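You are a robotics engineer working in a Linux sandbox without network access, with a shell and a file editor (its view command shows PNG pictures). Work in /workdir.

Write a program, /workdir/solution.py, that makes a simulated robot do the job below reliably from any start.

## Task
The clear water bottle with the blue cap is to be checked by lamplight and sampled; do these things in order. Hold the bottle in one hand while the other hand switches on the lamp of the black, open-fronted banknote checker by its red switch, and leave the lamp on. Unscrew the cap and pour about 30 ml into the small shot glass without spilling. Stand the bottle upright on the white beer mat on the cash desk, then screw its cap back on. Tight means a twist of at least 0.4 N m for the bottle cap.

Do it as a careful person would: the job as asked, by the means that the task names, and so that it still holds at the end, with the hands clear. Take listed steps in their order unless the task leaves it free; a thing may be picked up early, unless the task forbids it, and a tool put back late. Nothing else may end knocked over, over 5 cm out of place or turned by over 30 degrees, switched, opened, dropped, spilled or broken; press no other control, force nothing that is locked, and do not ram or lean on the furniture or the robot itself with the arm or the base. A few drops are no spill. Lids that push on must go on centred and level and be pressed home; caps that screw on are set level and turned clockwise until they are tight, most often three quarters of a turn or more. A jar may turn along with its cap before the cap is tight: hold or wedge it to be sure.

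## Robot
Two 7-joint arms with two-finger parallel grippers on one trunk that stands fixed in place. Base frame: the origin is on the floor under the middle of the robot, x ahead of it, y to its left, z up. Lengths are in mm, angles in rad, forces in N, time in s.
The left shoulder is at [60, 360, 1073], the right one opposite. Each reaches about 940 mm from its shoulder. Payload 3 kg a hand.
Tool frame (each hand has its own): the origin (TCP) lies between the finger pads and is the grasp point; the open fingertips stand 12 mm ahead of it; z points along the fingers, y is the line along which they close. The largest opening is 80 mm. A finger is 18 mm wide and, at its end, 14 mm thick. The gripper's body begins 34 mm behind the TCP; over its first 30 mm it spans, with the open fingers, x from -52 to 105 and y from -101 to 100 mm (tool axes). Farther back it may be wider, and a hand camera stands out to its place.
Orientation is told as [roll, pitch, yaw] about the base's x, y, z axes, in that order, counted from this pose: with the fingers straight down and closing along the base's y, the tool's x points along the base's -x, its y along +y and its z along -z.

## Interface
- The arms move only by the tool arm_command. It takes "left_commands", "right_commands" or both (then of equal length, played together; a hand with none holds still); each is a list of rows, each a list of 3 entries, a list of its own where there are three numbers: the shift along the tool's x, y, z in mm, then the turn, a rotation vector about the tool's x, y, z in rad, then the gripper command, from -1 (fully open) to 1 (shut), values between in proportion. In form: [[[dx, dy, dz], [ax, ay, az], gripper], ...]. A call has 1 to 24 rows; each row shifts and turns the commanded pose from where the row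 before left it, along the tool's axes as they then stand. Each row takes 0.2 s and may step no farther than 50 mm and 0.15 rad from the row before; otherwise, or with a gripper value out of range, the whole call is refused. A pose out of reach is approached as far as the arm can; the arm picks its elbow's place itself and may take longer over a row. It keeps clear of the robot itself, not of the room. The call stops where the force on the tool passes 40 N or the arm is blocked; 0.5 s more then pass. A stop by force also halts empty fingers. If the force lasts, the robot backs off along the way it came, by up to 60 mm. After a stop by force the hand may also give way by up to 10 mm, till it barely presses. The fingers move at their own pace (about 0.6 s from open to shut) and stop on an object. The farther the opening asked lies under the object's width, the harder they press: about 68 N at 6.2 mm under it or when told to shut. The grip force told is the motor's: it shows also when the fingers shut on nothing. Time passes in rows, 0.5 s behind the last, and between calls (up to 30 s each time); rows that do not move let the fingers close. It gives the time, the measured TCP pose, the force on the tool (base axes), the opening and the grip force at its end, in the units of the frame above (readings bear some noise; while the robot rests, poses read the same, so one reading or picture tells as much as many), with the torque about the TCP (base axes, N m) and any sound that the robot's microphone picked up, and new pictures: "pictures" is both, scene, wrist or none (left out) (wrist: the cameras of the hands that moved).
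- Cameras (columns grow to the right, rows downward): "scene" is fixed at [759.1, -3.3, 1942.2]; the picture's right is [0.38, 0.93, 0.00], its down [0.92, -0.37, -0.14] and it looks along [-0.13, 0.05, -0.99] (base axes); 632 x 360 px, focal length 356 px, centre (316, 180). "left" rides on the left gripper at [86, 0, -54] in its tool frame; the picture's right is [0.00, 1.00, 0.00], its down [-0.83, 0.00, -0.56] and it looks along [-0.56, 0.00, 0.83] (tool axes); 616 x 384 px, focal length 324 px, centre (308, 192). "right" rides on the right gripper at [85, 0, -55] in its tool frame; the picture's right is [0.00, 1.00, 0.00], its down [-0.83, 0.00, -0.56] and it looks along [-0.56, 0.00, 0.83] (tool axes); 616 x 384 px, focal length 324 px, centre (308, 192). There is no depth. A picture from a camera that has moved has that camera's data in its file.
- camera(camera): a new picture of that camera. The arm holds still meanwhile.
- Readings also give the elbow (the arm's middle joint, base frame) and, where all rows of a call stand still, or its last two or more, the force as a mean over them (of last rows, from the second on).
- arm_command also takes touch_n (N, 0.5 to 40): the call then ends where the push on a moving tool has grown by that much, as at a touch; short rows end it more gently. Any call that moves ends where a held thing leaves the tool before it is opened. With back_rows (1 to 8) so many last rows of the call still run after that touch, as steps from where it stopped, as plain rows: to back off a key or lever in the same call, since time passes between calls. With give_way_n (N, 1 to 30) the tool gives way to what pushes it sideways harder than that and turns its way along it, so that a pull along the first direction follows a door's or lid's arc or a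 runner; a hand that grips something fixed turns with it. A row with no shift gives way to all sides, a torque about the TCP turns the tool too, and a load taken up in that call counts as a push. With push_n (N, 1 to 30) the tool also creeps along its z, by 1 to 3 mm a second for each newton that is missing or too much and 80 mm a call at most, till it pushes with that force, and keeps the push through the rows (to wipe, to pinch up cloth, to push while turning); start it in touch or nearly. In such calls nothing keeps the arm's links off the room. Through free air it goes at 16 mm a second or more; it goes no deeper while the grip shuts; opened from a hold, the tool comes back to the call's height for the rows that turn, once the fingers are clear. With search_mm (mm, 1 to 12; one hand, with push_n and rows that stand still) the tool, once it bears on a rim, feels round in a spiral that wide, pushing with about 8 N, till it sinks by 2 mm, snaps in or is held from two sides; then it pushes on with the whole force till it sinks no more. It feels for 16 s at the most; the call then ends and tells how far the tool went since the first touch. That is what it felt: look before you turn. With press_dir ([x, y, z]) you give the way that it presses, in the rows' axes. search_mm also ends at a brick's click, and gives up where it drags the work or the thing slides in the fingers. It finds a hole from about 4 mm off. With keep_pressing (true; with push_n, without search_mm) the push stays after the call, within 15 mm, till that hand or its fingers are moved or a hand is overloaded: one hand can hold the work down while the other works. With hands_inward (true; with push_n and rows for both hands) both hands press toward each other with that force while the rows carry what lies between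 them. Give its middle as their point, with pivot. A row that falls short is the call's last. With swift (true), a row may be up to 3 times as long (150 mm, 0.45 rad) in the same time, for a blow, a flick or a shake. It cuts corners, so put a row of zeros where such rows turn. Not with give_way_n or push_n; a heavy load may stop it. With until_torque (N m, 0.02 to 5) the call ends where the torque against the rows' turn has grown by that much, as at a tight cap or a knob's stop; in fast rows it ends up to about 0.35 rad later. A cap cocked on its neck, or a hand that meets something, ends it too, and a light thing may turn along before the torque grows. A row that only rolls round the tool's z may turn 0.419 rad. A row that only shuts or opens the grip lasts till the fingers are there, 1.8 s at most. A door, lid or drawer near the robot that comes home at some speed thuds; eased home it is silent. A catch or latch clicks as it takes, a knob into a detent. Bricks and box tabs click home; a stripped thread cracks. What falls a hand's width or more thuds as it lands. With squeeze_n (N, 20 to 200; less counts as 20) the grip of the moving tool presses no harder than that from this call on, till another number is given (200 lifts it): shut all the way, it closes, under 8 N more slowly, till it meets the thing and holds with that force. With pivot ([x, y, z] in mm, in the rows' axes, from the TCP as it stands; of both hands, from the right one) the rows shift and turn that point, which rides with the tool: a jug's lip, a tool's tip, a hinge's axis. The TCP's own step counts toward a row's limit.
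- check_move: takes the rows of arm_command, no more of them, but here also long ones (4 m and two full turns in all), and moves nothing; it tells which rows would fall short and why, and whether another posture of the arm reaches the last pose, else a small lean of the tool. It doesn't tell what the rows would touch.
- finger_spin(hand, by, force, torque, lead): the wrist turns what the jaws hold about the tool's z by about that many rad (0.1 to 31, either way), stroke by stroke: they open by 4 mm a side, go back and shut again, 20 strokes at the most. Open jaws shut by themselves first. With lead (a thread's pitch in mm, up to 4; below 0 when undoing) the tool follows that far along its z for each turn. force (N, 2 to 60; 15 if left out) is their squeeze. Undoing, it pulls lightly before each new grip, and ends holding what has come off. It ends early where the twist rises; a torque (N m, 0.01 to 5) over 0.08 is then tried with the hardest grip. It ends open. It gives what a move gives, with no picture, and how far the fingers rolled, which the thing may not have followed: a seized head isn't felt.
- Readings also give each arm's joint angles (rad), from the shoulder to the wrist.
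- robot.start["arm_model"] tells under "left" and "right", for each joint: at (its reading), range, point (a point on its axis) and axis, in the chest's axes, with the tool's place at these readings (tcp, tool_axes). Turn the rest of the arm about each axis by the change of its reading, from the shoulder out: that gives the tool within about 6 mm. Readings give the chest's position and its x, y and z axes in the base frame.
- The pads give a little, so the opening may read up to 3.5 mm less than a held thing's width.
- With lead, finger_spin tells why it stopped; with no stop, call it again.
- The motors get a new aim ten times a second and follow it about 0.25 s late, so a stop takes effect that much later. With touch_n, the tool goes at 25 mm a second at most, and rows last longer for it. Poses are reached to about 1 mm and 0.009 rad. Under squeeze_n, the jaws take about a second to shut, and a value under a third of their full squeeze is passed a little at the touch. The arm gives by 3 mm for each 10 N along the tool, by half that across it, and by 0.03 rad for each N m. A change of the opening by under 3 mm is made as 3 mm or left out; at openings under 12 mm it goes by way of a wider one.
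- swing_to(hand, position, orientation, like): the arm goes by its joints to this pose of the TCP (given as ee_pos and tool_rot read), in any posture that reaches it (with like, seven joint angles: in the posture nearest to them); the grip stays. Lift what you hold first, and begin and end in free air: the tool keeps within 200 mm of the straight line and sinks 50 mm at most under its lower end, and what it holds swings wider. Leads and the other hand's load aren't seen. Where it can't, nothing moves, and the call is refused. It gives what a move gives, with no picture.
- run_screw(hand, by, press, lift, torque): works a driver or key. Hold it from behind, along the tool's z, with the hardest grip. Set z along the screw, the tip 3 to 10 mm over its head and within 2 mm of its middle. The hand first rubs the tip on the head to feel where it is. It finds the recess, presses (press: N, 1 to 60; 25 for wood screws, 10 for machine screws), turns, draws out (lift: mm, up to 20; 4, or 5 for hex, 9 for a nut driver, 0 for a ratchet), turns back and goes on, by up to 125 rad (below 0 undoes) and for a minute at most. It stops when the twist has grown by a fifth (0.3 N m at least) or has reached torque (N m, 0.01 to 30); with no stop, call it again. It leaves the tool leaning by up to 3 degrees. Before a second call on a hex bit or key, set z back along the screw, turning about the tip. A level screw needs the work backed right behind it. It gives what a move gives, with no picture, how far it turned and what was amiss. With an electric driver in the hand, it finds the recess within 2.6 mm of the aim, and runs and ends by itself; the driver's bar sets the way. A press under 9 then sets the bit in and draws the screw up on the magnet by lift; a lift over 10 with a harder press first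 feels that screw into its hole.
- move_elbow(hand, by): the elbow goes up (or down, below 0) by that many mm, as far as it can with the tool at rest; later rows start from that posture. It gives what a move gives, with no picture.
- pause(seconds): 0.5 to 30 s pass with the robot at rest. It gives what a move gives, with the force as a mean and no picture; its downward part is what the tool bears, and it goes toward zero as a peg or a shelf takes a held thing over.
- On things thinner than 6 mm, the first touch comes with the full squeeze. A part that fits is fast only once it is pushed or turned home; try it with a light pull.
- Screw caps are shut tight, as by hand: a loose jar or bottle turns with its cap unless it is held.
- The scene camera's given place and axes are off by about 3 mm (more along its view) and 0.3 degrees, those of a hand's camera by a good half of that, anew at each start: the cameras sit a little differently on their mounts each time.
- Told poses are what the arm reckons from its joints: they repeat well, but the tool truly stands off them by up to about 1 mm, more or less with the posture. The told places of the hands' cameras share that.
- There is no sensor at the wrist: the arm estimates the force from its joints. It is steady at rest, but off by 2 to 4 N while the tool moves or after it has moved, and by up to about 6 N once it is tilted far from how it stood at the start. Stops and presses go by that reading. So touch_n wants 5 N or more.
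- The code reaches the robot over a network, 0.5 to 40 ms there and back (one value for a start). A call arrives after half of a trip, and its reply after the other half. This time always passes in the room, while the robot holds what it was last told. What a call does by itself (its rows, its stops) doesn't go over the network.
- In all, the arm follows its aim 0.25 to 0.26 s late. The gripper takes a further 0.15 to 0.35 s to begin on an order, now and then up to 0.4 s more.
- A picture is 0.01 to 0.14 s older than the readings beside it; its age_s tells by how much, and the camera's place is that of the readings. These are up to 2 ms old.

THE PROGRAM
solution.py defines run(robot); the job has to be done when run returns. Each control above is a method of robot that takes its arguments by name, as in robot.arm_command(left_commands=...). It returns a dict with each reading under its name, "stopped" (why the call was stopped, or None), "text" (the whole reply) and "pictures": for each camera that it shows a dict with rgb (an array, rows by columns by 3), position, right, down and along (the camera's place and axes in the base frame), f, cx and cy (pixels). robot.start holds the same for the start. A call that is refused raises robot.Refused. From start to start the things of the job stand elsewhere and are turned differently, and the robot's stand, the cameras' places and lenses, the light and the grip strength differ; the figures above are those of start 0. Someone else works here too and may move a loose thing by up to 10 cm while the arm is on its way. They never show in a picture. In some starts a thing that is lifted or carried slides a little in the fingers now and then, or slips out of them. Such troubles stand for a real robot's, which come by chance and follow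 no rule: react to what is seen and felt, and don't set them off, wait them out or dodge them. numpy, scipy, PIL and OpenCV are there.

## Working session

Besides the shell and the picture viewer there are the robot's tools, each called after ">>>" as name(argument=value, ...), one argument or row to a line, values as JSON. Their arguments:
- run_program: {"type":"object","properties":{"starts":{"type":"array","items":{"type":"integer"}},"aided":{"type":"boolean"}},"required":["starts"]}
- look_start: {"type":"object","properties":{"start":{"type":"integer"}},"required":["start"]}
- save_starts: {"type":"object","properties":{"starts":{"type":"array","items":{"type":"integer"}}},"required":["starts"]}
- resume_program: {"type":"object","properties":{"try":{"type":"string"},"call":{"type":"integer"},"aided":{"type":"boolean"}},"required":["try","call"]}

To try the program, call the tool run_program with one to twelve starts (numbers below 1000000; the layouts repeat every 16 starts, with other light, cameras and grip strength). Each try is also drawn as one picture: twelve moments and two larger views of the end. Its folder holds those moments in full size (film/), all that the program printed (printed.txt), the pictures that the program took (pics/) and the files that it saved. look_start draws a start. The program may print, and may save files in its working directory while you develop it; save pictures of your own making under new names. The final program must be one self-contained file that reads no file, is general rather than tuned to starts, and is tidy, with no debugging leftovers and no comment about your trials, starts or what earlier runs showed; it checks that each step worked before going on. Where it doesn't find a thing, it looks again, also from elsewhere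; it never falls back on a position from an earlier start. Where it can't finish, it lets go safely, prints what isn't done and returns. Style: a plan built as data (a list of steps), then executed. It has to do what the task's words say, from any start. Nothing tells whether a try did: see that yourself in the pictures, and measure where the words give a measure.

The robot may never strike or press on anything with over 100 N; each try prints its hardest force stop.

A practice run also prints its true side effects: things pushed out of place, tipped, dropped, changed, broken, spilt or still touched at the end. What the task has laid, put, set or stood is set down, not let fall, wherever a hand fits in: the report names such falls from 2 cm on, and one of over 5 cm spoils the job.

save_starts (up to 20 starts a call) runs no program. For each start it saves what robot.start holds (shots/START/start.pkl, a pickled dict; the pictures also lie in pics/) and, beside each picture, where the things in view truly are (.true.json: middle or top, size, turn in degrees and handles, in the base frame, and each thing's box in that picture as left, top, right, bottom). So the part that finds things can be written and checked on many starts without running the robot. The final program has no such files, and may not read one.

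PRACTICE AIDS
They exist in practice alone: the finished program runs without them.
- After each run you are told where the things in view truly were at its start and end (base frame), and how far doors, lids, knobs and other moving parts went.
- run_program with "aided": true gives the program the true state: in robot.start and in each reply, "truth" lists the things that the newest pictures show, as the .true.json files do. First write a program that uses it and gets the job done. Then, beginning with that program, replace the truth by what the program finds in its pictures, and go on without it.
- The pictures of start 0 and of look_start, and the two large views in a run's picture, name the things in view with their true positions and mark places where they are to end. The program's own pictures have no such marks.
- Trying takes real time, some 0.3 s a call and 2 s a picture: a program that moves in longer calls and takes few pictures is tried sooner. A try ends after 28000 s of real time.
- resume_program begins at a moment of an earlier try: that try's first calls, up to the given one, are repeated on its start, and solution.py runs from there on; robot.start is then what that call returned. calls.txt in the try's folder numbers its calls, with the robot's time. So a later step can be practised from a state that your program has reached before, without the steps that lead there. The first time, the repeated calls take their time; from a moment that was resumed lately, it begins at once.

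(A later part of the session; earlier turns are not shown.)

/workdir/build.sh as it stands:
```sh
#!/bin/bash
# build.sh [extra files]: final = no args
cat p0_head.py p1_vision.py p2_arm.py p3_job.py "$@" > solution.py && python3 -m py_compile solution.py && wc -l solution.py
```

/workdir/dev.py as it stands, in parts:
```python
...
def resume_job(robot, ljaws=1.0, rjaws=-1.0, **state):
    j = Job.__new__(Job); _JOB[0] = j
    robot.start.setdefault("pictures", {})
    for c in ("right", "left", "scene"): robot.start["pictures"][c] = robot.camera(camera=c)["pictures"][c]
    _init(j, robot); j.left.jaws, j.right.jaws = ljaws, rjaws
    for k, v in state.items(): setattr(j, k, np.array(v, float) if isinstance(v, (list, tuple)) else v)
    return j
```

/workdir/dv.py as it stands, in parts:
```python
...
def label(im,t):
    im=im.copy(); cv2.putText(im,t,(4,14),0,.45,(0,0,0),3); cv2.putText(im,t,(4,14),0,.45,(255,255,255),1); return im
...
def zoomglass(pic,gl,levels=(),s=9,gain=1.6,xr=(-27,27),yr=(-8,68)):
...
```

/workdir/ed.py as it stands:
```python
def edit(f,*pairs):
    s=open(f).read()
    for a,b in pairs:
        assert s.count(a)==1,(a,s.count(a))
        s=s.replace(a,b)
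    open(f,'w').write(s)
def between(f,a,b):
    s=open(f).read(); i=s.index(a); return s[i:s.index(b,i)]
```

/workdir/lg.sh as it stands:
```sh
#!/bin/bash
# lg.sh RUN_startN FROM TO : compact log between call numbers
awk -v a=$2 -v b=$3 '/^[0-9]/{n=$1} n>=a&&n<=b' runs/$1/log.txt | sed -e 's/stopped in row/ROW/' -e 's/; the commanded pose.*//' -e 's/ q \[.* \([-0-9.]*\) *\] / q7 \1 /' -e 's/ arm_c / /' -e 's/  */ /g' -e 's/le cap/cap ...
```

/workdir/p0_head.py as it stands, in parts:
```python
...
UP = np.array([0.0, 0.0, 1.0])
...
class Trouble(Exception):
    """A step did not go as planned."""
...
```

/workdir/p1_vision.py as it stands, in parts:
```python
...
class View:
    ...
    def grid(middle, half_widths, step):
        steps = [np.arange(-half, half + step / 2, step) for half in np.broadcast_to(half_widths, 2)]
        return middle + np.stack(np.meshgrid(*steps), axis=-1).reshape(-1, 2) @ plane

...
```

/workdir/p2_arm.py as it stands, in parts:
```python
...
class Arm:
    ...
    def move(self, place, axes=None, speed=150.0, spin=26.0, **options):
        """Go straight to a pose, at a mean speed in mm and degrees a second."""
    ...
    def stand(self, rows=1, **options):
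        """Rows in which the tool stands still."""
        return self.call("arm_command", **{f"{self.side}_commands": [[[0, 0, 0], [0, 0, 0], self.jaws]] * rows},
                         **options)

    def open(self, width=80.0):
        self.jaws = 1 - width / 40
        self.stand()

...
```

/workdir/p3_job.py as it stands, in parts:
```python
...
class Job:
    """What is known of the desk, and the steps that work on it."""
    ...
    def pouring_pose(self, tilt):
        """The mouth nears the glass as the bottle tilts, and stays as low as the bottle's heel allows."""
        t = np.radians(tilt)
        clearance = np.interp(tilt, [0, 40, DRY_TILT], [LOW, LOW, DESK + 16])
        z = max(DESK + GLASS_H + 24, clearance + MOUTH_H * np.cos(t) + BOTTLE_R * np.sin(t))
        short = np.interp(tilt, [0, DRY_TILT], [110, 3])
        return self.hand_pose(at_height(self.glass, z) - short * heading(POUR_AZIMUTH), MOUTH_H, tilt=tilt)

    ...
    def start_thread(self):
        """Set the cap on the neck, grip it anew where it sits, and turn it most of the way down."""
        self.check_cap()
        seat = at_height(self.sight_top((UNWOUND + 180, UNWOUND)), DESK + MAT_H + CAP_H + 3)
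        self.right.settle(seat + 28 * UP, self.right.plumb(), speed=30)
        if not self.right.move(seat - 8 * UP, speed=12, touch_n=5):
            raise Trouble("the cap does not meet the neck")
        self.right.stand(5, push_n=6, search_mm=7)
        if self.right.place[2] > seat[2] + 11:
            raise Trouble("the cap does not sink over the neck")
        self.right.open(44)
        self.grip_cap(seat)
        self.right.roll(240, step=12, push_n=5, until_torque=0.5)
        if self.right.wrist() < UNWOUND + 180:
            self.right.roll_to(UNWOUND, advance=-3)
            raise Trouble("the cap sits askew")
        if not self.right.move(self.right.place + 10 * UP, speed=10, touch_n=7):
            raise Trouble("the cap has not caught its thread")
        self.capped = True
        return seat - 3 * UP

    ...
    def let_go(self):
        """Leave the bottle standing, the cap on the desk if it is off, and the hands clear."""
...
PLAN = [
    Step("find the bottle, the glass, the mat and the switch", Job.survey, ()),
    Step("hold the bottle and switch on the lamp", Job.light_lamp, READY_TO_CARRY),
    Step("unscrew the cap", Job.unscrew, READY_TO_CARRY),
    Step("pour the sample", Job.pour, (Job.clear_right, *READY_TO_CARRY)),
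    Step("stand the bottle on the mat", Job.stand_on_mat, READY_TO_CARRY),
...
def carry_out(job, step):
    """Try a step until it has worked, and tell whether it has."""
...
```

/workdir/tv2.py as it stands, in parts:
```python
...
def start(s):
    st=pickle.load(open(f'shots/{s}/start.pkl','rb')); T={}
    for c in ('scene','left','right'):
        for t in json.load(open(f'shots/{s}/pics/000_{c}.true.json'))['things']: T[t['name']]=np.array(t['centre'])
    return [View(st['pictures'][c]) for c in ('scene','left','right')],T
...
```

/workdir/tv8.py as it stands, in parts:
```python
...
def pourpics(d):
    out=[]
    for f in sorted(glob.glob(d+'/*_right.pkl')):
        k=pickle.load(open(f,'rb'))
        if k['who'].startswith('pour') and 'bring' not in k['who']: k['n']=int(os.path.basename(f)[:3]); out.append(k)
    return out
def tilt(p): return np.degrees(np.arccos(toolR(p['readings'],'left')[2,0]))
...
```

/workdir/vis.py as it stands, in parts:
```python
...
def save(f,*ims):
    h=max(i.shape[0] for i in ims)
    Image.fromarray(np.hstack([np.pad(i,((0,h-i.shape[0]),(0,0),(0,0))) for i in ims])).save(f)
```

```bash
cd /workdir && for d in runs/02[5-9]_start* runs/030_start*; do grep -H "start_thread" $d/log.txt | grep -v look | sed -e 's/ q \[[^]]*\]//' -e 's/  */ /g' -e 's/runs.//' -e 's/.log.txt//' -e 's/screw_on:[0-9]*.//' -e 's/; the commanded pose.*//' | grep -i "stop\|search\|felt\|sank\|sunk" | cut -c1-330 | head -2; done | head -50
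```

```text
030_start38:273 t209.4 start_thread:837 arm_c r [ 642.2 24.9 1141.2] F [ 1.8 -2. 0.1] Tz -0.12 w 68.8 31.4 ["stopped in row 11 (right hand): the force on the tool changed by as much as was asked
030_start38:287 t239.1 start_thread:848 arm_c r [ 643.1 24.2 1133.8] F [ 0.8 -0.6 2. ] Tz -0.01 w 68.8 31.4 ["stopped in row 5 (right hand): the force on the tool changed by as much as was asked
030_start39:291 t240.0 start_thread:837 arm_c r [ 606.4 -79.5 1145.1] F [-1.9 2.2 0.4] Tz 0.16 w 67.5 31.4 ["stopped in row 10 (right hand): the force on the tool changed by as much as was asked
030_start39:293 t244.8 start_thread:839 arm_c r [ 605.2 -79.4 1133.7] F [-2.8 -2.1 0.9] Tz -0.14 w 67.5 31.4 ['the right tool went since the first touch: [-1.3, 0.2, -11.3]', 'stopped in row 5 (right hand): it sank and bears again, or is held from two sides
030_start43:309 t235.9 start_thread:837 arm_c r [ 570. 166.6 1140.4] F [-0.7 0.6 -0.4] Tz 0.03 w 68.6 31.7 ["stopped in row 13 (right hand): the force on the tool changed by as much as was asked
030_start43:323 t264.1 start_thread:848 arm_c r [ 570.5 166.7 1134.2] F [-1.3 0.2 -1.4] Tz 0.12 w 68.4 31.7 ["stopped in row 5 (right hand): the force on the tool changed by as much as was asked
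030_start45:292 t231.3 start_thread:837 arm_c r [ 669.2 -204.3 1137.2] F [ 2.3 0.3 -1.9] Tz -0.12 w 67.3 31.4 ['stops so far: 1, the hardest at 40 N', 'stopped in row 12 (left hand): the force on the tool passed its limit at 40 N (the readings are from after the stop)
030_start45:294 t248.5 start_thread:839 arm_c r [ 664.1 -209.5 1138.1] F [7.7 3.9 5.7] Tz -0.28 w 67.3 31.4 ['the right tool went since the first touch: [-4.8, -5.7, 0.8]', 'stops so far: 1, the hardest at 40 N']
```

```bash
cd /workdir && for d in runs/01[5-9]_start* runs/02[0-9]_start* runs/030_start*; do echo "== $d"; grep "start_thread:[0-9]* arm_c" $d/log.txt | sed -e 's/ q \[[^]]*\]//' -e 's/  */ /g' -e 's/screw_on:[0-9]*.//' -e 's/; the commanded pose.*//' -e 's/start_thread//' -e 's/arm_c r//' -e 's/the force on the tool//' -e 's/the right tool went since the first touch/went/' -e 's/stopped in row/ROW/' -e 's/Tz.* w [0-9.]*//'| sed -n 2,3p | cut -c1-170; done | head -120
```

```text
== runs/015_start1
== runs/015_start10
== runs/015_start13
== runs/015_start7
== runs/016_start7
== runs/017_start7
== runs/018_start7
== runs/019_start11
287 t237.0 :827  [ 568.4 161.9 1133.1] F [ 0.8 -0.4 0.3]  31.8 ["ROW 16 (right hand):  changed by as much as was asked
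289 t254.1 :829  [ 572.1 161.2 1133.6] F [-7.3 3.1 5.7]  31.8 ['went: [4.0, -0.2, 0.3]']
== runs/019_start14
293 t227.3 :827  [ 606. -175.5 1134.8] F [1.8 0.5 0.3]  31.1 ["ROW 14 (right hand):  changed by as much as was asked
295 t244.2 :829  [ 601.1 -180.3 1134.4] F [6.3 5.4 6.5]  31.1 ['went: [-5.3, -4.6, -0.4]']
== runs/019_start26
334 t272.4 :827  [ 642.8 33. 1147.8] F [-0.6 1.7 1.5]  31.3 ["ROW 10 (right hand):  changed by as much as was asked
336 t290.8 :829  [ 647.9 28.7 1135.3] F [0.3 7.6 8.2]  31.2 ['went: [3.7, -3.5, -0.3]']
== runs/019_start29
323 t247.7 :826  [ 671.8 -202.2 1165.2] F [ 0.7 -0.2 -1.3]  31.3 
325 t250.2 :827  [ 672.1 -201.8 1146.6] F [1.6 1. 0.4]  31.3 ["ROW 10 (right hand):  changed by as much as was asked
== runs/019_start7
347 t276.2 :827  [ 607.3 -85.9 1148.8] F [ 1.2 -0.3 1.7]  31.3 ["ROW 9 (right hand):  changed by as much as was asked
349 t282.0 :829  [ 605.7 -83.9 1137.5] F [ 0. -1.3 1.2]  31.3 ['went: [-1.2, 1.7, -11.3]', 'ROW 5 (right hand): it sank and bears again, or is held from two sides
== runs/022_start17
362 t286.9 :835  [ 643.6 -7.4 1145.9] F [-0.2 -0.1 2. ]  31.3 ["ROW 11 (right hand):  changed by as much as was asked
364 t294.6 :837  [ 641.2 -8.1 1134.6] F [2.1 0.5 1.2]  31.3 ['went: [-2.2, -0.9, -11.4]', 'ROW 5 (right hand): it sank and bears again, or is held from two sides
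== runs/022_start23
304 t241.3 :835  [ 607.8 -77.2 1149.2] F [0.2 0. 0.2]  31.3 ["ROW 9 (right hand):  changed by as much as was asked
306 t246.0 :837  [ 606.6 -77.1 1137.5] F [ 1.4 -0.9 -0.7]  31.3 ['went: [-1.4, -0.1, -11.5]', 'ROW 5 (right hand): it sank and bears again, or is held from two sides
== runs/022_start27
604 t417.7 :835  [ 568.8 160.9 1137.2] F [-0.7 1.2 0.6]  31.8 ["ROW 13 (right hand):  changed by as much as was asked
606 t434.9 :837  [ 571.4 159.3 1137.6] F [-4.8 4.7 3.9]  31.8 ['went: [2.7, -1.7, 0.3]']
== runs/022_start30
302 t266.7 :834  [ 600.5 -179.6 1165.4] F [ 1.1 -0.3 1.6]  31.5 
304 t269.4 :835  [ 601. -179.9 1144.6] F [-1.3 -0.9 2.3]  31.5 ["ROW 11 (right hand):  changed by as much as was asked
== runs/022_start42
== runs/023_start42
53 t243.6 :839  [ 653.8 30.4 1137.6] F [-2.7 -0.4 1. ]  31.3 ["ROW 13 (right hand):  changed by as much as was asked
55 t260.7 :841  [ 652.7 31.9 1137.4] F [-3.3 -2. 8.9]  31.3 ['went: [-1.1, 2.0, -0.1]']
== runs/024_start42
== runs/025_start10
== runs/026_start42
== runs/027_start42
== runs/028_start42
== runs/029_start7
== runs/030_start38
271 t206.7 :836  [ 642.4 24.8 1164.8] F [ 0.3 -2.4 -0.3]  31.4 
273 t209.4 :837  [ 642.2 24.9 1141.2] F [ 1.8 -2. 0.1]  31.4 ["ROW 11 (right hand):  changed by as much as was asked
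== runs/030_start39
287 t236.5 :836  [ 606.8 -80.3 1165.7] F [-0.5 0.6 -2.1]  31.4 
289 t237.4 :836  [ 606.2 -79.8 1163.9] F [-1.8 -1.1 -1.9]  31.4 
== runs/030_start43
307 t232.9 :836  [ 569.9 167. 1165.6] F [-0.6 0.1 -0.2]  31.7 
309 t235.9 :837  [ 570. 166.6 1140.4] F [-0.7 0.6 -0.4]  31.7 ["ROW 13 (right hand):  changed by as much as was asked
== runs/030_start45
292 t231.3 :837  [ 669.2 -204.3 1137.2] F [ 2.3 0.3 -1.9]  31.4 ['stops so far: 1, the hardest at 40 N', 'ROW 12 (left hand):  passed its limit at 40 N (the readings are 
294 t248.5 :839  [ 664.1 -209.5 1138.1] F [7.7 3.9 5.7]  31.4 ['went: [-4.8, -5.7, 0.8]', 'stops so far: 1, the hardest at 40 N']
```

```bash
cd /workdir && cat tv8.py | head -40; cat tv20.py | head -40; python3 tv8.py 030 | head -30
```

```text
from dv import *
import os
def pourpics(d):
    out=[]
    for f in sorted(glob.glob(d+'/*_right.pkl')):
        k=pickle.load(open(f,'rb'))
        if k['who'].startswith('pour') and 'bring' not in k['who']: k['n']=int(os.path.basename(f)[:3]); out.append(k)
    return out
def tilt(p): return np.degrees(np.arccos(toolR(p['readings'],'left')[2,0]))
if __name__=='__main__':
    ims=[]
    for d in sorted(glob.glob(f'runs/{sys.argv[1]}_start*')):
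        P=pourpics(d)
        if not P: continue
        gl=P[-1]['state']['glass']; b=View(P[0]['pic'])
        L=[water_level(View(p['pic']),b,gl,FLOOR_H) for p in P[1:]]
        print(d[9:],' '.join('%.1f:%.0f'%(tilt(p),millilitres(l)) for p,l in zip(P[1:],L) if l>FLOOR_H+.5))
        im=zoomglass(P[-1]['pic'],gl,[(L[-1],inner_radius(L[-1]),(255,0,255))],s=int(sys.argv[2]) if len(sys.argv)>2 else 5,gain=1.4,xr=(-30,30),yr=(-8,70))
        ims.append(label(im,d[9:]+' %.1f'%L[-1]))
    grid(ims,5,'v/levels.png')
from tv8 import *
d='runs/'+sys.argv[1]; P=pourpics(d); gl=P[-1]['state']['glass']; b=View(P[0]['pic'])
idx=[int(a) for a in sys.argv[2].split(',')]
ims=[];ch=[]
for i in idx:
    p=P[i]; v=View(p['pic']); l=water_level(v,b,gl,FLOOR_H)
    ims.append(label(zoomglass(p['pic'],gl,[(l,inner_radius(l),(255,0,255))],s=4.5,gain=1.4,xr=(-28,28),yr=(-6,74)),'     %d: %.1f'%(i,l)))
    c=np.abs(v.log-b.log-np.median(v.log-b.log,axis=(0,1))).max(axis=2)
    q=dict(p['pic']); q['rgb']=np.repeat((c*400).clip(0,255).astype(np.uint8)[...,None],3,2)
    ch.append(zoomglass(q,gl,[],s=4.5,gain=1,xr=(-28,28),yr=(-6,74)))
grid(ims+ch,len(idx),'v/levels.png')
start38 80.0:13 80.0:15 80.0:16 80.0:17 80.0:19 80.0:20 80.0:20 80.0:23 80.0:24 80.0:26 80.0:26 80.0:26 80.0:27 80.0:29 80.0:29 74.1:30
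start39 76.3:1 80.4:5 80.4:8 80.4:7 80.4:11 80.4:8 80.4:14 80.4:14 80.4:14 80.4:15 80.8:16 80.9:16 80.9:20 80.9:16 81.3:22 81.3:26 81.3:27 75.3:27
start43 68.5:3 68.5:2 69.4:2 69.6:2 74.4:2 74.4:2 74.4:2 74.4:2 76.4:2 78.9:2 78.9:2 78.9:2 78.9:2 81.3:2 81.5:2 83.5:12 83.5:14 83.5:17 83.5:18 83.5:20 83.5:19 83.5:22 83.5:24 83.5:24 83.5:24 83.5:26 83.5:27 83.5:26 83.5:28 83.5:27 83.5:31 83.5:34 77.7:34
start45 79.7:8 79.7:6 79.7:8 79.7:7 79.9:11 79.9:14 79.9:14 79.9:14 79.9:17 79.9:17 79.9:17 79.9:16 80.4:19 80.4:21 80.4:21 80.4:21 80.4:22 80.6:21 80.9:29 80.9:32 75.0:33
```

```bash
cd /workdir && cat > tv21.py <<'E'
from tv8 import *
d='runs/'+sys.argv[1]; P=pourpics(d); print(len(P))
idx=[int(a) for a in sys.argv[2].split(',')]
gl=P[-1]['state']['glass']
ims=[label(zoomglass(P[i]['pic'],gl,[],s=3.2,gain=1.4,xr=(-55,55),yr=(-12,105)),'%d tilt %.1f'%(i,tilt(P[i]))) for i in idx]
grid(ims,4,'v/levels.png')
E
python3 tv21.py 030_start45 -23,-22,-21,-20,-15,-10,-3,-1; cat runs/030_start45/printed.txt | head; ls runs/030_start45 | grep -v pkl | head
```

```text
42
The glass holds about 33 ml.
Done.
calls.txt
film
film.png
log.txt
pics
printed.txt
solution.py
```

View /workdir/v/levels.png

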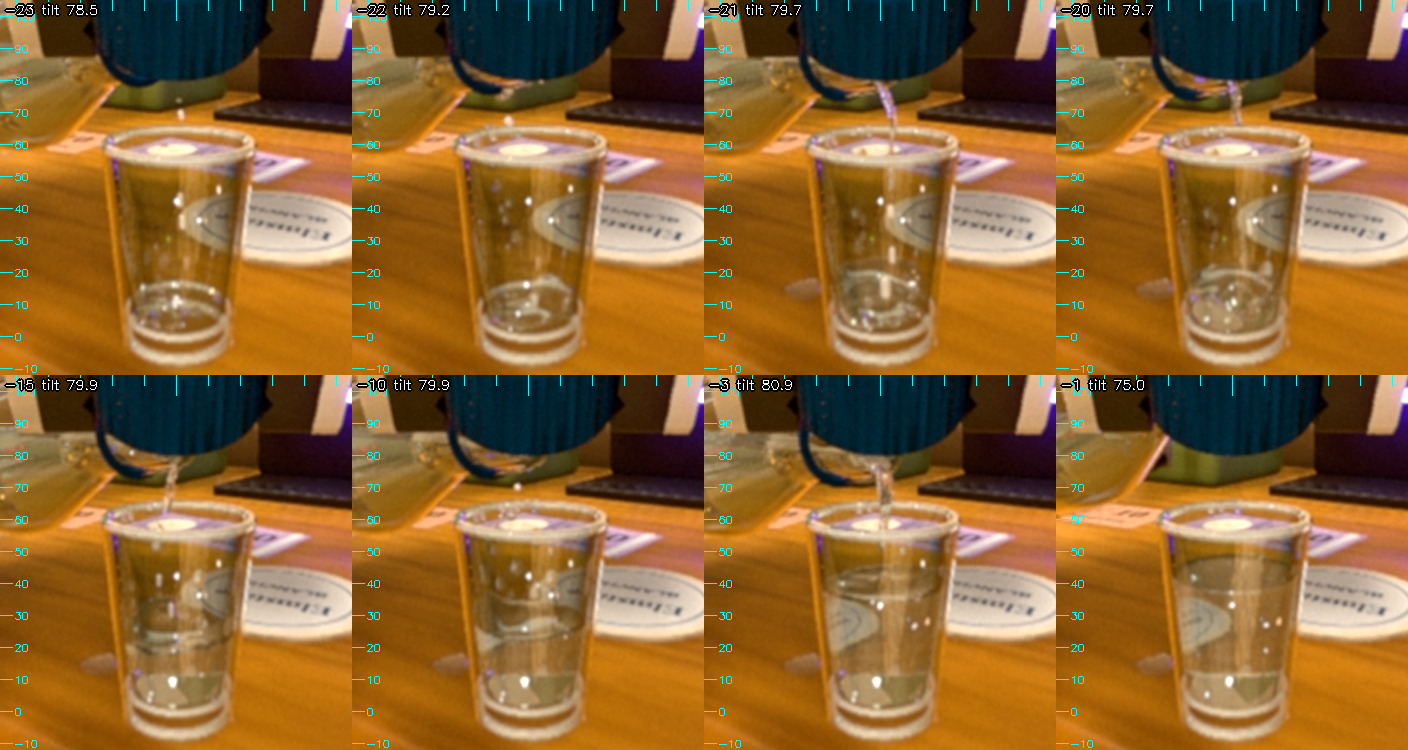

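```bash
cd /workdir; python3 tv21.py 030_start43 -22,-21,-20,-19,-18,-10,-3,-1; cp v/levels.png v/l43.png; python3 tv21.py 030_start38 -19,-18,-17,-16,-15,-10,-3,-1; python3 -c "
from PIL import Image
a=Image.open('v/l43.png');b=Image.open('v/levels.png');c=Image.new('RGB',(a.width,a.height));c.paste(a.crop((0,0,a.width,a.height//2)),(0,0));c.paste(b.crop((0,0,a.width,a.height//2)),(0,a.height//2));c.save('v/levels.png')"
```

```text
55
37
```

View /workdir/v/levels.png

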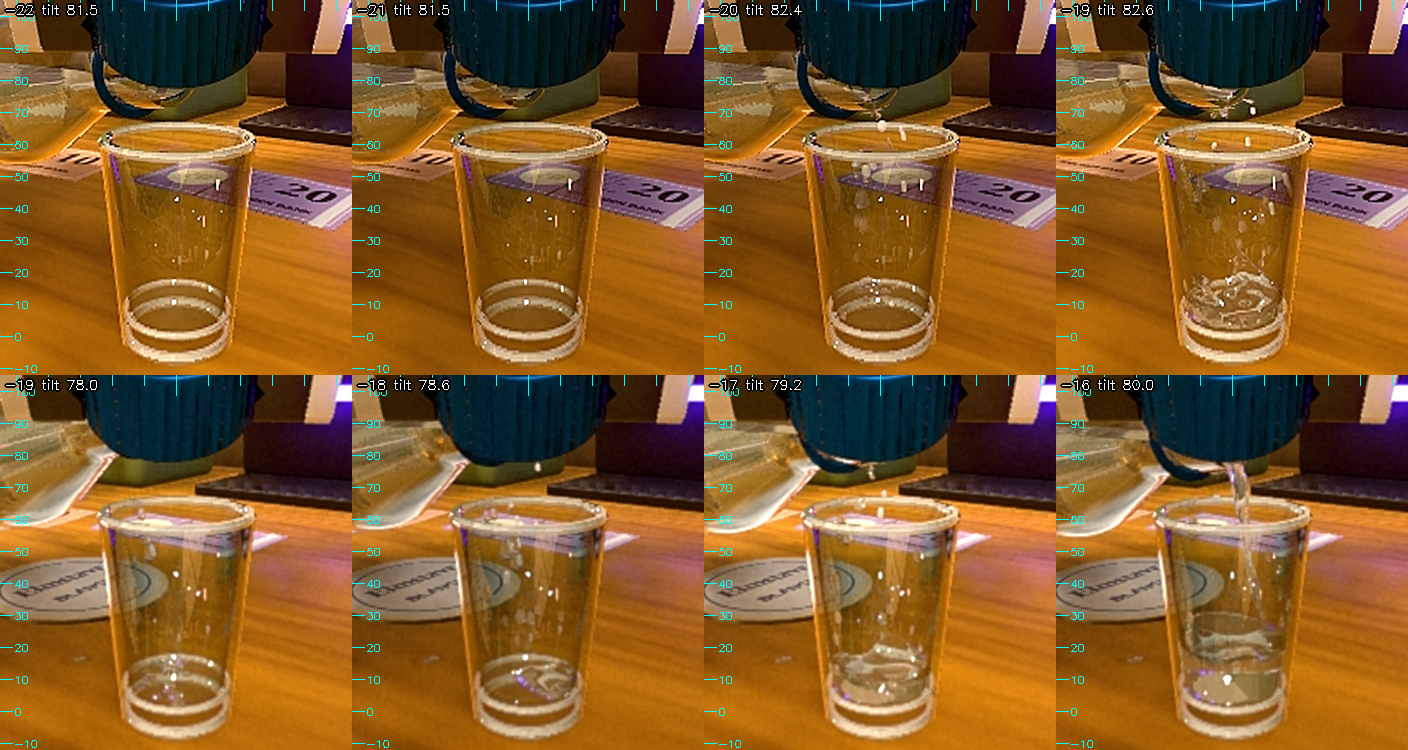

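```bash
cd /workdir && python3 - <<'E'
from ed import *
edit('p3_job.py',
("[110, 3])","[110, 0])"),
("""        if not self.right.move(seat - 8 * UP, speed=12, touch_n=5):
            raise Trouble("the cap does not meet the neck")
        self.right.stand(5, push_n=6, search_mm=7)
        if self.right.place[2] > seat[2] + 11:
""","""        if not self.right.move(seat - 8 * UP, speed=8, touch_n=5):
            raise Trouble("the cap does not meet the neck")
        if self.right.place[2] > seat[2] + 6:
            self.right.stand(5, push_n=6, search_mm=7)
        if self.right.place[2] > seat[2] + 11:
"""))
E
./lg.sh 030_start38 271 282 330; ./lg.sh 030_start39 289 300 330; sed -n 1,12p runs/030_start45/calls.txt | cut -c1-200; cat st.py | head -20
```

```text
271 t206.7 screw_on:854/start_thread:836 r [ 642.4 24.8 1164.8] F [ 0.3 -2.4 -0.3] Tz 0.09 w 68.8 31.4 q7 -3.2  | true bottle [ 643 25 1021] tilt 0 yaw 42 in hand [3.1 0.1 4.2] cap [ 643 24 1161] tilt 0 yaw -31 in hand [-0.2 1. 3.8]
273 t209.4 screw_on:854/start_thread:837 r [ 642.2 24.9 1141.2] F [ 1.8 -2. 0.1] Tz -0.12 w 68.8 31.4 q7 -3.2 ["ROW 11 (right hand): the force on the tool changed by as much as was asked | true bottle [ 643 25 1021] tilt 0 yaw 42 in hand [ 3.1 -0.1 4. ] cap [ 642 25 1137] tilt 0 yaw -32 in hand [-0.1 -0.2 4.2]
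275 t226.6 screw_on:854/start_thread:839 r [ 639.5 21.7 1142. ] F [2.3 1.4 4.9] Tz 0.1 w 68.8 31.4 q7 -3.2 ['the right tool went since the first touch: [-2.7, -3.3, 0.5]'] | true bottle [ 642 23 1021] tilt 1 yaw 42 in hand [ 2.7 -0.2 4.4] cap [ 640 22 1138] tilt 1 yaw -32 in hand [0.6 0.1 4. ]
277 t228.5 screw_on:854/start_thread:842 r [ 640.6 21.7 1141.8] F [ 0.5 -0.6 -1.2] Tz 0.05 w 68.8 44.4 q7 -3.2  | true bottle [ 643 25 1021] tilt 0 yaw 42 in hand [3. 0.1 3.6] cap [ 643 24 1137] tilt 0 yaw -32 in hand [3.3 0.1 4.8]
279 t229.4 screw_on:854/start_thread:843/grip_cap:687 r [ 641.1 23.5 1132.5] F [ 0.2 -0.7 1.6] Tz 0.05 w 68.8 44.4 q7 -3.2  | true bottle [ 643 25 1021] tilt 1 yaw 42 in hand [ 3. -0.1 3.7] cap [ 643 24 1138] tilt 1 yaw -32 in hand [ 1.7 1. -5.5]
281 t230.4 screw_on:854/start_thread:843/grip_cap:687 r [ 642.5 24. 1135.7] F [ 0.8 -1.2 0.4] Tz -0.13 w 68.8 44.4 q7 -3.2  | true bottle [ 643 25 1021] tilt 1 yaw 42 in hand [ 3. -0.1 3.8] cap [ 643 24 1137] tilt 1 yaw -32 in hand [ 0.3 0.4 -1.3]


289 t237.4 screw_on:854/start_thread:836 r [ 606.2 -79.8 1163.9] F [-1.8 -1.1 -1.9] Tz -0.05 w 67.5 31.4 q7 -3.3  | true bottle [ 606 -79 1021] tilt 0 yaw -39 in hand [ 3. -0.4 2.2] cap [ 607 -79 1168] tilt 1 yaw -116 in hand [ 1.1 -0.1 -4.1]
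291 t240 screw_on:854/start_thread:837 r [ 606.4 -79.5 1145.1] F [-1.9 2.2 0.4] Tz 0.16 w 67.5 31.4 q7 -3.3 ["ROW 10 (right hand): the force on the tool changed by as much as was asked | true bottle [ 606 -79 1021] tilt 0 yaw -39 in hand [ 3. -0.4 2.2] cap [ 607 -79 1149] tilt 0 yaw -117 in hand [ 0.8 -0. -3.9]
293 t244.8 screw_on:854/start_thread:839 r [ 605.2 -79.4 1133.7] F [-2.8 -2.1 0.9] Tz -0.14 w 67.5 31.4 q7 -3.3 ['the right tool went since the first touch: [-1.3, 0.2, -11.3]', 'ROW 5 (right hand): it sank and bears again, or is held from two sides | true bottle [ 606 -79 1021] tilt 0 yaw -39 in hand [ 3. -0.4 2.3] cap [ 606 -7
295 t245.8 screw_on:854/start_thread:842 r [ 605.2 -79.4 1133.7] F [-2.8 -1.3 0.4] Tz -0.14 w 67.5 44.2 q7 -3.3  | true bottle [ 606 -79 1021] tilt 0 yaw -39 in hand [ 3. -0.5 2.2] cap [ 606 -79 1137] tilt 0 yaw -117 in hand [ 0.9 0.2 -3.3]
297 t246.7 screw_on:854/start_thread:843/grip_cap:687 r [ 606.6 -80. 1135.5] F [-2.9 0.2 -0.9] Tz -0.16 w 67.5 44.2 q7 -3.3  | true bottle [ 606 -79 1021] tilt 0 yaw -39 in hand [ 3. -0.4 2.2] cap [ 606 -79 1137] tilt 0 yaw -117 in hand [ 0.1 -1.2 -1.5]
299 t247.8 screw_on:854/start_thread:843/grip_cap:688 r [ 606.3 -79.6 1135.6] F [-3.5 2. -1. ] Tz -0.14 w 67.5 31.4 q7 -3.3  | true bottle [ 606 -79 1021] tilt 0 yaw -39 in hand [ 3. -0.2 1.8] cap [ 606 -79 1137] tilt 0 yaw -117 in hand [ 0.1 -0.7 -1.4]

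1 5.6 s swing_to
2 5.6 s camera
3 7.2 s arm_command
4 7.2 s camera
5 7.2 s camera
6 9.0 s arm_command
7 9.0 s camera
8 9.1 s camera
9 10.0 s arm_command
10 10.0 s camera
11 10.0 s camera
12 11.9 s arm_command
import pickle,sys,glob,numpy as np
fs=[f for f in sorted(glob.glob(f'runs/{sys.argv[1]}/*.pkl')) if int(f.split('/')[-1][:3])<=int(sys.argv[2])]
s=pickle.load(open(fs[-1],'rb'))['state']
print(', '.join(f"{k}={v if isinstance(v,bool) else np.round(v,2).tolist()}" for k,v in s.items()))
```

```bash
cd /workdir && python3 - <<'E'
from ed import *
edit('p3_job.py',
("""        if self.right.place[2] > seat[2] + 6:
            self.right.stand(5, push_n=6, search_mm=7)
""","""        for above, width in ((2, 3), (6, 7)):
            if self.right.place[2] > seat[2] + above:
                self.right.stand(5, push_n=6, search_mm=width)
"""))
E
python3 st.py 030_start45 284; python3 st.py 030_start39 284; python3 st.py 030_start38 266; ./lg.sh 030_start45 276 284 120;  ./lg.sh 030_start39 272 286 120; ./lg.sh 030_start45 168 182 120
```

```text
bottle=[670.05, -203.47, 900.0], glass=[565.34, -220.2, 900.0], mat=[669.82, -203.76, 900.0], lever=[958.12, -200.37, 1024.5], neck=[104.0, 0.0, 2.5], capped=False, level=44.75
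bottle=[606.0, -79.68, 900.0], glass=[692.05, -236.46, 900.0], mat=[605.51, -76.22, 900.0], lever=[956.76, -201.26, 1024.5], neck=[104.0, 0.0, 2.5], capped=False, level=38.75
bottle=[642.61, 26.57, 900.0], glass=[580.85, -76.22, 900.0], mat=[643.52, 27.07, 900.0], lever=[961.19, -48.1, 1024.5], neck=[104.0, 0.0, 2.5], capped=False, level=42.0

277 t220.4 stand_on_mat:828/mat_under_bottle:815/view_of:475 r [ 478.9 -169.7 1116.1] F [ 2.4 1.3 -0.9] Tz -0.2 w 67.3 3
279 stand_on_mat:828/mat_under_bottle:815/view_of:476 look right | true bottle [ 669 -204 1021] tilt 0 yaw -10 in hand [
 find MAT_FRONT [ 670.4 -204.8 902. ] score 0.75 err [ 0.4 -0.8 0. ]
280 t221.5 screw_on:854/start_thread:835/sight_top:667 r [ 479. -169.9 1184.3] F [ 2. 0.8 -2. ] Tz -0.24 w 67.3 31.4 q7 
282 t223.8 screw_on:854/start_thread:835/sight_top:668 r [ 669.1 -204. 1184.6] F [ 1. 1.5 -0.4] Tz -0.21 w 67.3 31.4 q7 
284 t224.6 screw_on:854/start_thread:835/sight_top:671 r [ 669.1 -204.2 1184.9] F [ 2.9 0.1 -1.5] Tz -0.15 w 67.3 31.4 q


272 t227.3 stand_on_mat:828/mat_under_bottle:815/view_of:475 r [ 421. -134.4 1115.5] F [-0.4 0.6 0.2] Tz 0.05 w 67.5 31.
274 stand_on_mat:828/mat_under_bottle:815/view_of:476 look right | true bottle [ 606 -79 1021] tilt 0 yaw -39 in hand [ 
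 find MAT_FRONT [604.5 -77.1 902. ] score 0.89 err [-0.5 -1.1 0. ]
275 t228.5 screw_on:854/start_thread:835/sight_top:667 r [ 420.3 -134.4 1183.7] F [-0.3 2.2 -2.6] Tz -0.12 w 67.5 31.4 q
277 t230.4 screw_on:854/start_thread:835/sight_top:668 r [ 605.2 -77.4 1184.6] F [-2.4 -0.5 -0.6] Tz 0.03 w 67.5 31.4 q7
279 t231.2 screw_on:854/start_thread:835/sight_top:671 r [ 605.6 -78.2 1184.4] F [-0.7 1.5 -1.2] Tz 0 w 67.5 31.4 q7 -0.
281 screw_on:854/start_thread:835/sight_top:672 look right | true bottle [ 606 -79 1021] tilt 0 yaw -39 in hand [ 3. -0.
 find RING [ 605.6 -80.4 1122. ] score 0.99 err [-0.4 -1.4 -2. ]
282 t234.2 screw_on:854/start_thread:835/sight_top:671 r [ 605.4 -78.1 1184.3] F [-1.7 1.3 -2.5] Tz 0.13 w 67.5 31.4 q7 
284 screw_on:854/start_thread:835/sight_top:672 look right | true bottle [ 606 -79 1021] tilt 0 yaw -39 in hand [ 3. -0.
 find RING [ 606.9 -79.8 1122. ] score 0.99 err [ 0.9 -0.8 -2. ]
 meeting_point [ 606.3 -80.1 1121. ]
285 t235.6 screw_on:854/start_thread:836 r [ 605.4 -79.7 1165.2] F [ 0.6 -0.6 -2.2] Tz 0.05 w 67.5 31.4 q7 -3.3  | true 


168 pour:795/run_water:777/measure:788 look right | true bottle [ 595 -103 981] tilt 74 yaw -14 in hand [2.5 0.6 2.5] ca
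 find LOW_RIM [ 567.5 -213.8 960. ] score 0.66 err [ 59.5 38.2 -43. ]
 water_level 9.0
169 t153 pour:795/run_water:775/tilt_to:735 l [595.1 -99.2 981.5] F [-0.2 -0.5 -3.5] Tz 0.07 w 67.3 31.4 q7 1.8  | true 
171 pour:795/run_water:777/measure:788 look right | true bottle [ 595 -102 979] tilt 74 yaw -14 in hand [2. 0.5 3.2] cap
 find LOW_RIM [ 567.5 -213.8 960. ] score 0.65 err [ 59.5 38.2 -43. ]
 water_level 9.0
172 t154.3 pour:795/run_water:775/tilt_to:735 l [595.3 -99.2 980.5] F [-0.3 -0.6 -3.5] Tz 0 w 67.3 31.4 q7 1.8  | true b
174 pour:795/run_water:777/measure:788 look right | true bottle [ 595 -102 978] tilt 75 yaw -14 in hand [2. 0.7 3.1] cap
 find LOW_RIM [ 567.5 -213.8 960. ] score 0.64 err [ 59.5 38.2 -43. ]
 water_level 9.0
175 t155.5 pour:795/run_water:775/tilt_to:735 l [595.6 -98.5 979.1] F [-0.2 -0.1 -4.7] Tz -0.06 w 67.3 31.4 q7 1.8  | tr
177 pour:795/run_water:777/measure:788 look right | true bottle [ 595 -101 977] tilt 76 yaw -14 in hand [2. 0.8 2.5] cap
 find LOW_RIM [ 567.5 -213.7 960. ] score 0.64 err [ 59.5 38.3 -43. ]
 water_level 9.0
178 t156.8 pour:795/run_water:775/tilt_to:735 l [595.3 -97.9 978. ] F [-0.5 -0.2 -4.2] Tz 0.07 w 67.3 31.4 q7 1.8  | tru
180 pour:795/run_water:777/measure:788 look right | true bottle [ 595 -101 976] tilt 76 yaw -14 in hand [2.5 0.4 2.7] ca
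 find LOW_RIM [ 567.4 -213.8 960. ] score 0.65 err [ 59.4 38.2 -43. ]
 water_level 9.0
181 t158 pour:795/run_water:775/tilt_to:735 l [594.9 -98.2 976.5] F [-0.9 -0.4 -3.6] Tz -0.09 w 67.3 31.4 q7 1.8  | true
```

```bash
cd /workdir && cat > x8.py <<'E'
_WATCH = True
def rest(j, first, last=99):
    for step in PLAN[first:last]:
        if not carry_out(j, step): j.let_go(); print("Not done", step.name); return
    print("Done")
def run(robot):
    if robot.start["left_width"] < 67.4:
        j = resume_job(robot, 1.0, 1.0, bottle=[670.05, -203.47, 900.0], glass=[565.34, -220.2, 900.0], mat=[669.82, -203.76, 900.0], lever=[958.12, -200.37, 1024.5], neck=[104.0, 0.0, 2.5], capped=False, level=44.75)
        st = Job.start_thread
        def once(self):
            st(self); raise Trouble("faked")
        Job.start_thread = once
        rest(j, 5)
    else:
        j = resume_job(robot, 1.0, 1.0, bottle=[606.0, -79.68, 900.0], glass=[692.05, -236.46, 900.0], mat=[605.51, -76.22, 900.0], lever=[956.76, -201.26, 1024.5], neck=[104.0, 0.0, 2.5], capped=False, level=38.75)
        j.let_go()
E
./build.sh dev.py x8.py; sed -n 275,281p runs/030_start45/calls.txt; sed -n 271,276p runs/030_start39/calls.txt
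```

```text
1029 solution.py
275 218.8 s arm_command
276 218.8 s camera
277 220.4 s arm_command
278 220.4 s camera
279 220.4 s camera
280 221.5 s arm_command
281 221.5 s camera
271 225.8 s camera
272 227.3 s arm_command
273 227.4 s camera
274 227.4 s camera
275 228.5 s arm_command
276 228.5 s camera
```

>>> resume_program(
  try="030_start45",
  call=279,
  aided=true,
)

```text
start 45: the program ran to its end; ended at 305 s after 90 calls; force stops 0; side effects: none; picture: runs/031_start45/film.png
truly, at the start (base frame, mm): water bottle middle [730.0, 203.0, 1019.0], turned 32.0 degrees; note checker power switch middle [959.0, -200.0, 1021.0], turned to -25.0 degrees (shut -25.0, open 25.0); shot glass middle [564.0, -216.0, 930.0], turned 127.0 degrees; beer mat middle [670.0, -204.0, 901.0], turned 95.0 degrees; bottle cap middle [730.0, 203.0, 1132.0], turned 32.0 degrees; ink pad middle [620.0, 180.0, 906.0], turned -90.0 degrees; one-unit coin middle [600.0, 265.0, 901.0], turned -107.0 degrees; one-unit coin middle [600.0, 300.0, 901.0], turned -60.0 degrees; brass token middle [640.0, 300.0, 901.0], turned -88.0 degrees; two-unit coin middle [600.0, 335.0, 901.0], turned 15.0 degrees; card terminal clear key middle [717.0, -301.0, 939.0], slid to -0.0 (shut 0.0, open 3.0); brass token middle [640.0, 335.0, 901.0], turned 59.0 degrees; card terminal 0 key middle [717.0, -330.0, 939.0], slid to -0.0 (shut 0.0, open 3.0); two-unit coin middle [600.0, 370.0, 901.0], turned 170.0 degrees; card terminal 7 key middle [744.0, -301.0, 939.0], slid to -0.0 (shut 0.0, open 3.0); payment card middle [610.0, -370.0, 900.0], turned -90.0 degrees
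truly, at the end (base frame, mm): water bottle middle [662.0, -201.0, 1021.0], turned -18.0 degrees; note checker power switch middle [959.0, -200.0, 1033.0], turned to 24.9 degrees (shut -25.0, open 25.0); shot glass middle [564.0, -216.0, 930.0], turned 127.0 degrees; beer mat middle [670.0, -204.0, 901.0], turned 95.0 degrees; bottle cap middle [662.0, -201.0, 1134.0], turned -23.0 degrees; card terminal clear key middle [717.0, -301.0, 939.0], slid to -0.0 (shut 0.0, open 3.0); card terminal 0 key middle [717.0, -330.0, 939.0], slid to -0.0 (shut 0.0, open 3.0); card terminal 7 key middle [744.0, -301.0, 939.0], slid to -0.0 (shut 0.0, open 3.0); banknote middle [770.0, -110.0, 900.0], its own corners [[742.0, -42.0, 900.0], [730.0, -172.0, 900.0], [798.0, -178.0, 901.0], [810.0, -48.0, 900.0]], 100% lying open; card terminal OK key middle [717.0, -359.0, 939.0], slid to -0.0 (shut 0.0, open 3.0); card terminal 8 key middle [744.0, -330.0, 939.0], slid to -0.0 (shut 0.0, open 3.0); card terminal 4 key middle [771.0, -301.0, 939.0], slid to -0.0 (shut 0.0, open 3.0); payment card middle [610.0, -370.0, 900.0], turned -90.0 degrees; card terminal 9 key middle [744.0, -359.0, 939.0], slid to -0.0 (shut 0.0, open 3.0); card terminal 1 key middle [798.0, -301.0, 939.0], slid to -0.0 (shut 0.0, open 3.0)
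truly, parts that move: note checker power switch turns from -25 (shut) to 25 (open) degrees: -25 at the start, -25 to 24.9 on the way, 24.9 at the end; card terminal clear key slides from 0 (shut) to 3 (open) mm: -0 at the start, -0 to -0 on the way, -0 at the end; card terminal 0 key slides from 0 (shut) to 3 (open) mm: -0 at the start, -0 to -0 on the way, -0 at the end; card terminal 7 key slides from 0 (shut) to 3 (open) mm: -0 at the start, -0 to -0 on the way, -0 at the end; label printer print key slides from 0 (shut) to 3 (open) mm: -0 at the start, -0 to -0 on the way, -0 at the end; coin counter crank turns from 0 (shut) to 360 (open) degrees: -0 at the start, -0 to -0 on the way, -0 at the end; card terminal 1 key slides from 0 (shut) to 3 (open) mm: -0 at the start, -0 to -0 on the way, -0 at the end; card terminal 4 key slides from 0 (shut) to 3 (open) mm: -0 at the start, -0 to -0 on the way, -0 at the end
screw the cap on: faked
Done
```

>>> resume_program(
  try="030_start39",
  call=274,
  aided=true,
)

```text
start 39: the program ran to its end; ended at 240 s after 19 calls; force stops 1, the hardest at 40 N; side effects: water bottle/cap is still touched; picture: runs/032_start39/film.png
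truly, at the start (base frame, mm): water bottle middle [793.0, 172.0, 1019.0], turned 3.0 degrees; note checker power switch middle [959.0, -200.0, 1021.0], turned to -25.0 degrees (shut -25.0, open 25.0); shot glass middle [693.0, -236.0, 930.0], turned 152.0 degrees; beer mat middle [605.0, -76.0, 901.0], turned 121.0 degrees; bottle cap middle [793.0, 172.0, 1132.0], turned 3.0 degrees; payment card middle [610.0, -370.0, 900.0], turned -90.0 degrees; card terminal clear key middle [717.0, -301.0, 939.0], slid to -0.0 (shut 0.0, open 3.0); card terminal 0 key middle [717.0, -330.0, 939.0], slid to -0.0 (shut 0.0, open 3.0); card terminal OK key middle [717.0, -359.0, 939.0], slid to -0.0 (shut 0.0, open 3.0); card terminal 7 key middle [744.0, -301.0, 939.0], slid to -0.0 (shut 0.0, open 3.0); card terminal 8 key middle [744.0, -330.0, 939.0], slid to -0.0 (shut 0.0, open 3.0); card terminal 9 key middle [744.0, -359.0, 939.0], slid to -0.0 (shut 0.0, open 3.0)
truly, at the end (base frame, mm): water bottle middle [606.0, -79.0, 1021.0], turned -39.0 degrees; note checker power switch middle [960.0, -200.0, 1033.0], turned to 24.9 degrees (shut -25.0, open 25.0); shot glass middle [693.0, -236.0, 930.0], turned 152.0 degrees; beer mat middle [605.0, -76.0, 901.0], turned 121.0 degrees; bottle cap middle [539.0, -54.0, 1252.0], turned 41.0 degrees; banknote without a foil stripe middle [750.0, 50.0, 900.0], its own corners [[709.0, 111.0, 900.0], [723.0, -18.0, 900.0], [791.0, -11.0, 900.0], [777.0, 118.0, 900.0]], 100% lying open; banknote middle [770.0, -110.0, 900.0], its own corners [[742.0, -42.0, 900.0], [731.0, -172.0, 900.0], [798.0, -177.0, 901.0], [810.0, -48.0, 900.0]], 100% lying open; ink pad middle [620.0, 180.0, 906.0], turned -90.0 degrees; card terminal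 clear key middle [717.0, -301.0, 939.0], slid to -0.0 (shut 0.0, open 3.0); card terminal 7 key middle [744.0, -301.0, 939.0], slid to -0.0 (shut 0.0, open 3.0); card terminal 0 key middle [717.0, -330.0, 939.0], slid to -0.0 (shut 0.0, open 3.0); coin counter crank middle [847.0, 75.0, 945.0], turned to -0.0 degrees (shut 0.0, open 360.0)
truly, parts that move: note checker power switch turns from -25 (shut) to 25 (open) degrees: -25 at the start, -25 to 24.9 on the way, 24.9 at the end; card terminal clear key slides from 0 (shut) to 3 (open) mm: -0 at the start, -0 to -0 on the way, -0 at the end; card terminal 0 key slides from 0 (shut) to 3 (open) mm: -0 at the start, -0 to -0 on the way, -0 at the end; card terminal OK key slides from 0 (shut) to 3 (open) mm: -0 at the start, -0 to -0 on the way, -0 at the end; card terminal 7 key slides from 0 (shut) to 3 (open) mm: -0 at the start, -0 to -0 on the way, -0 at the end; card terminal 8 key slides from 0 (shut) to 3 (open) mm: -0 at the start, -0 to -0 on the way, -0 at the end; card terminal 9 key slides from 0 (shut) to 3 (open) mm: -0 at the start, -0 to -0 on the way, -0 at the end; label printer print key slides from 0 (shut) to 3 (open) mm: -0 at the start, -0 to -0 on the way, -0 at the end
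letting go: the right hand was stopped: stopped in row 7 (right hand): the force on the tool passed its limit at 40 N (the readings are from after the stop) (hand on the other arm); the commanded pose is now the measured one
```

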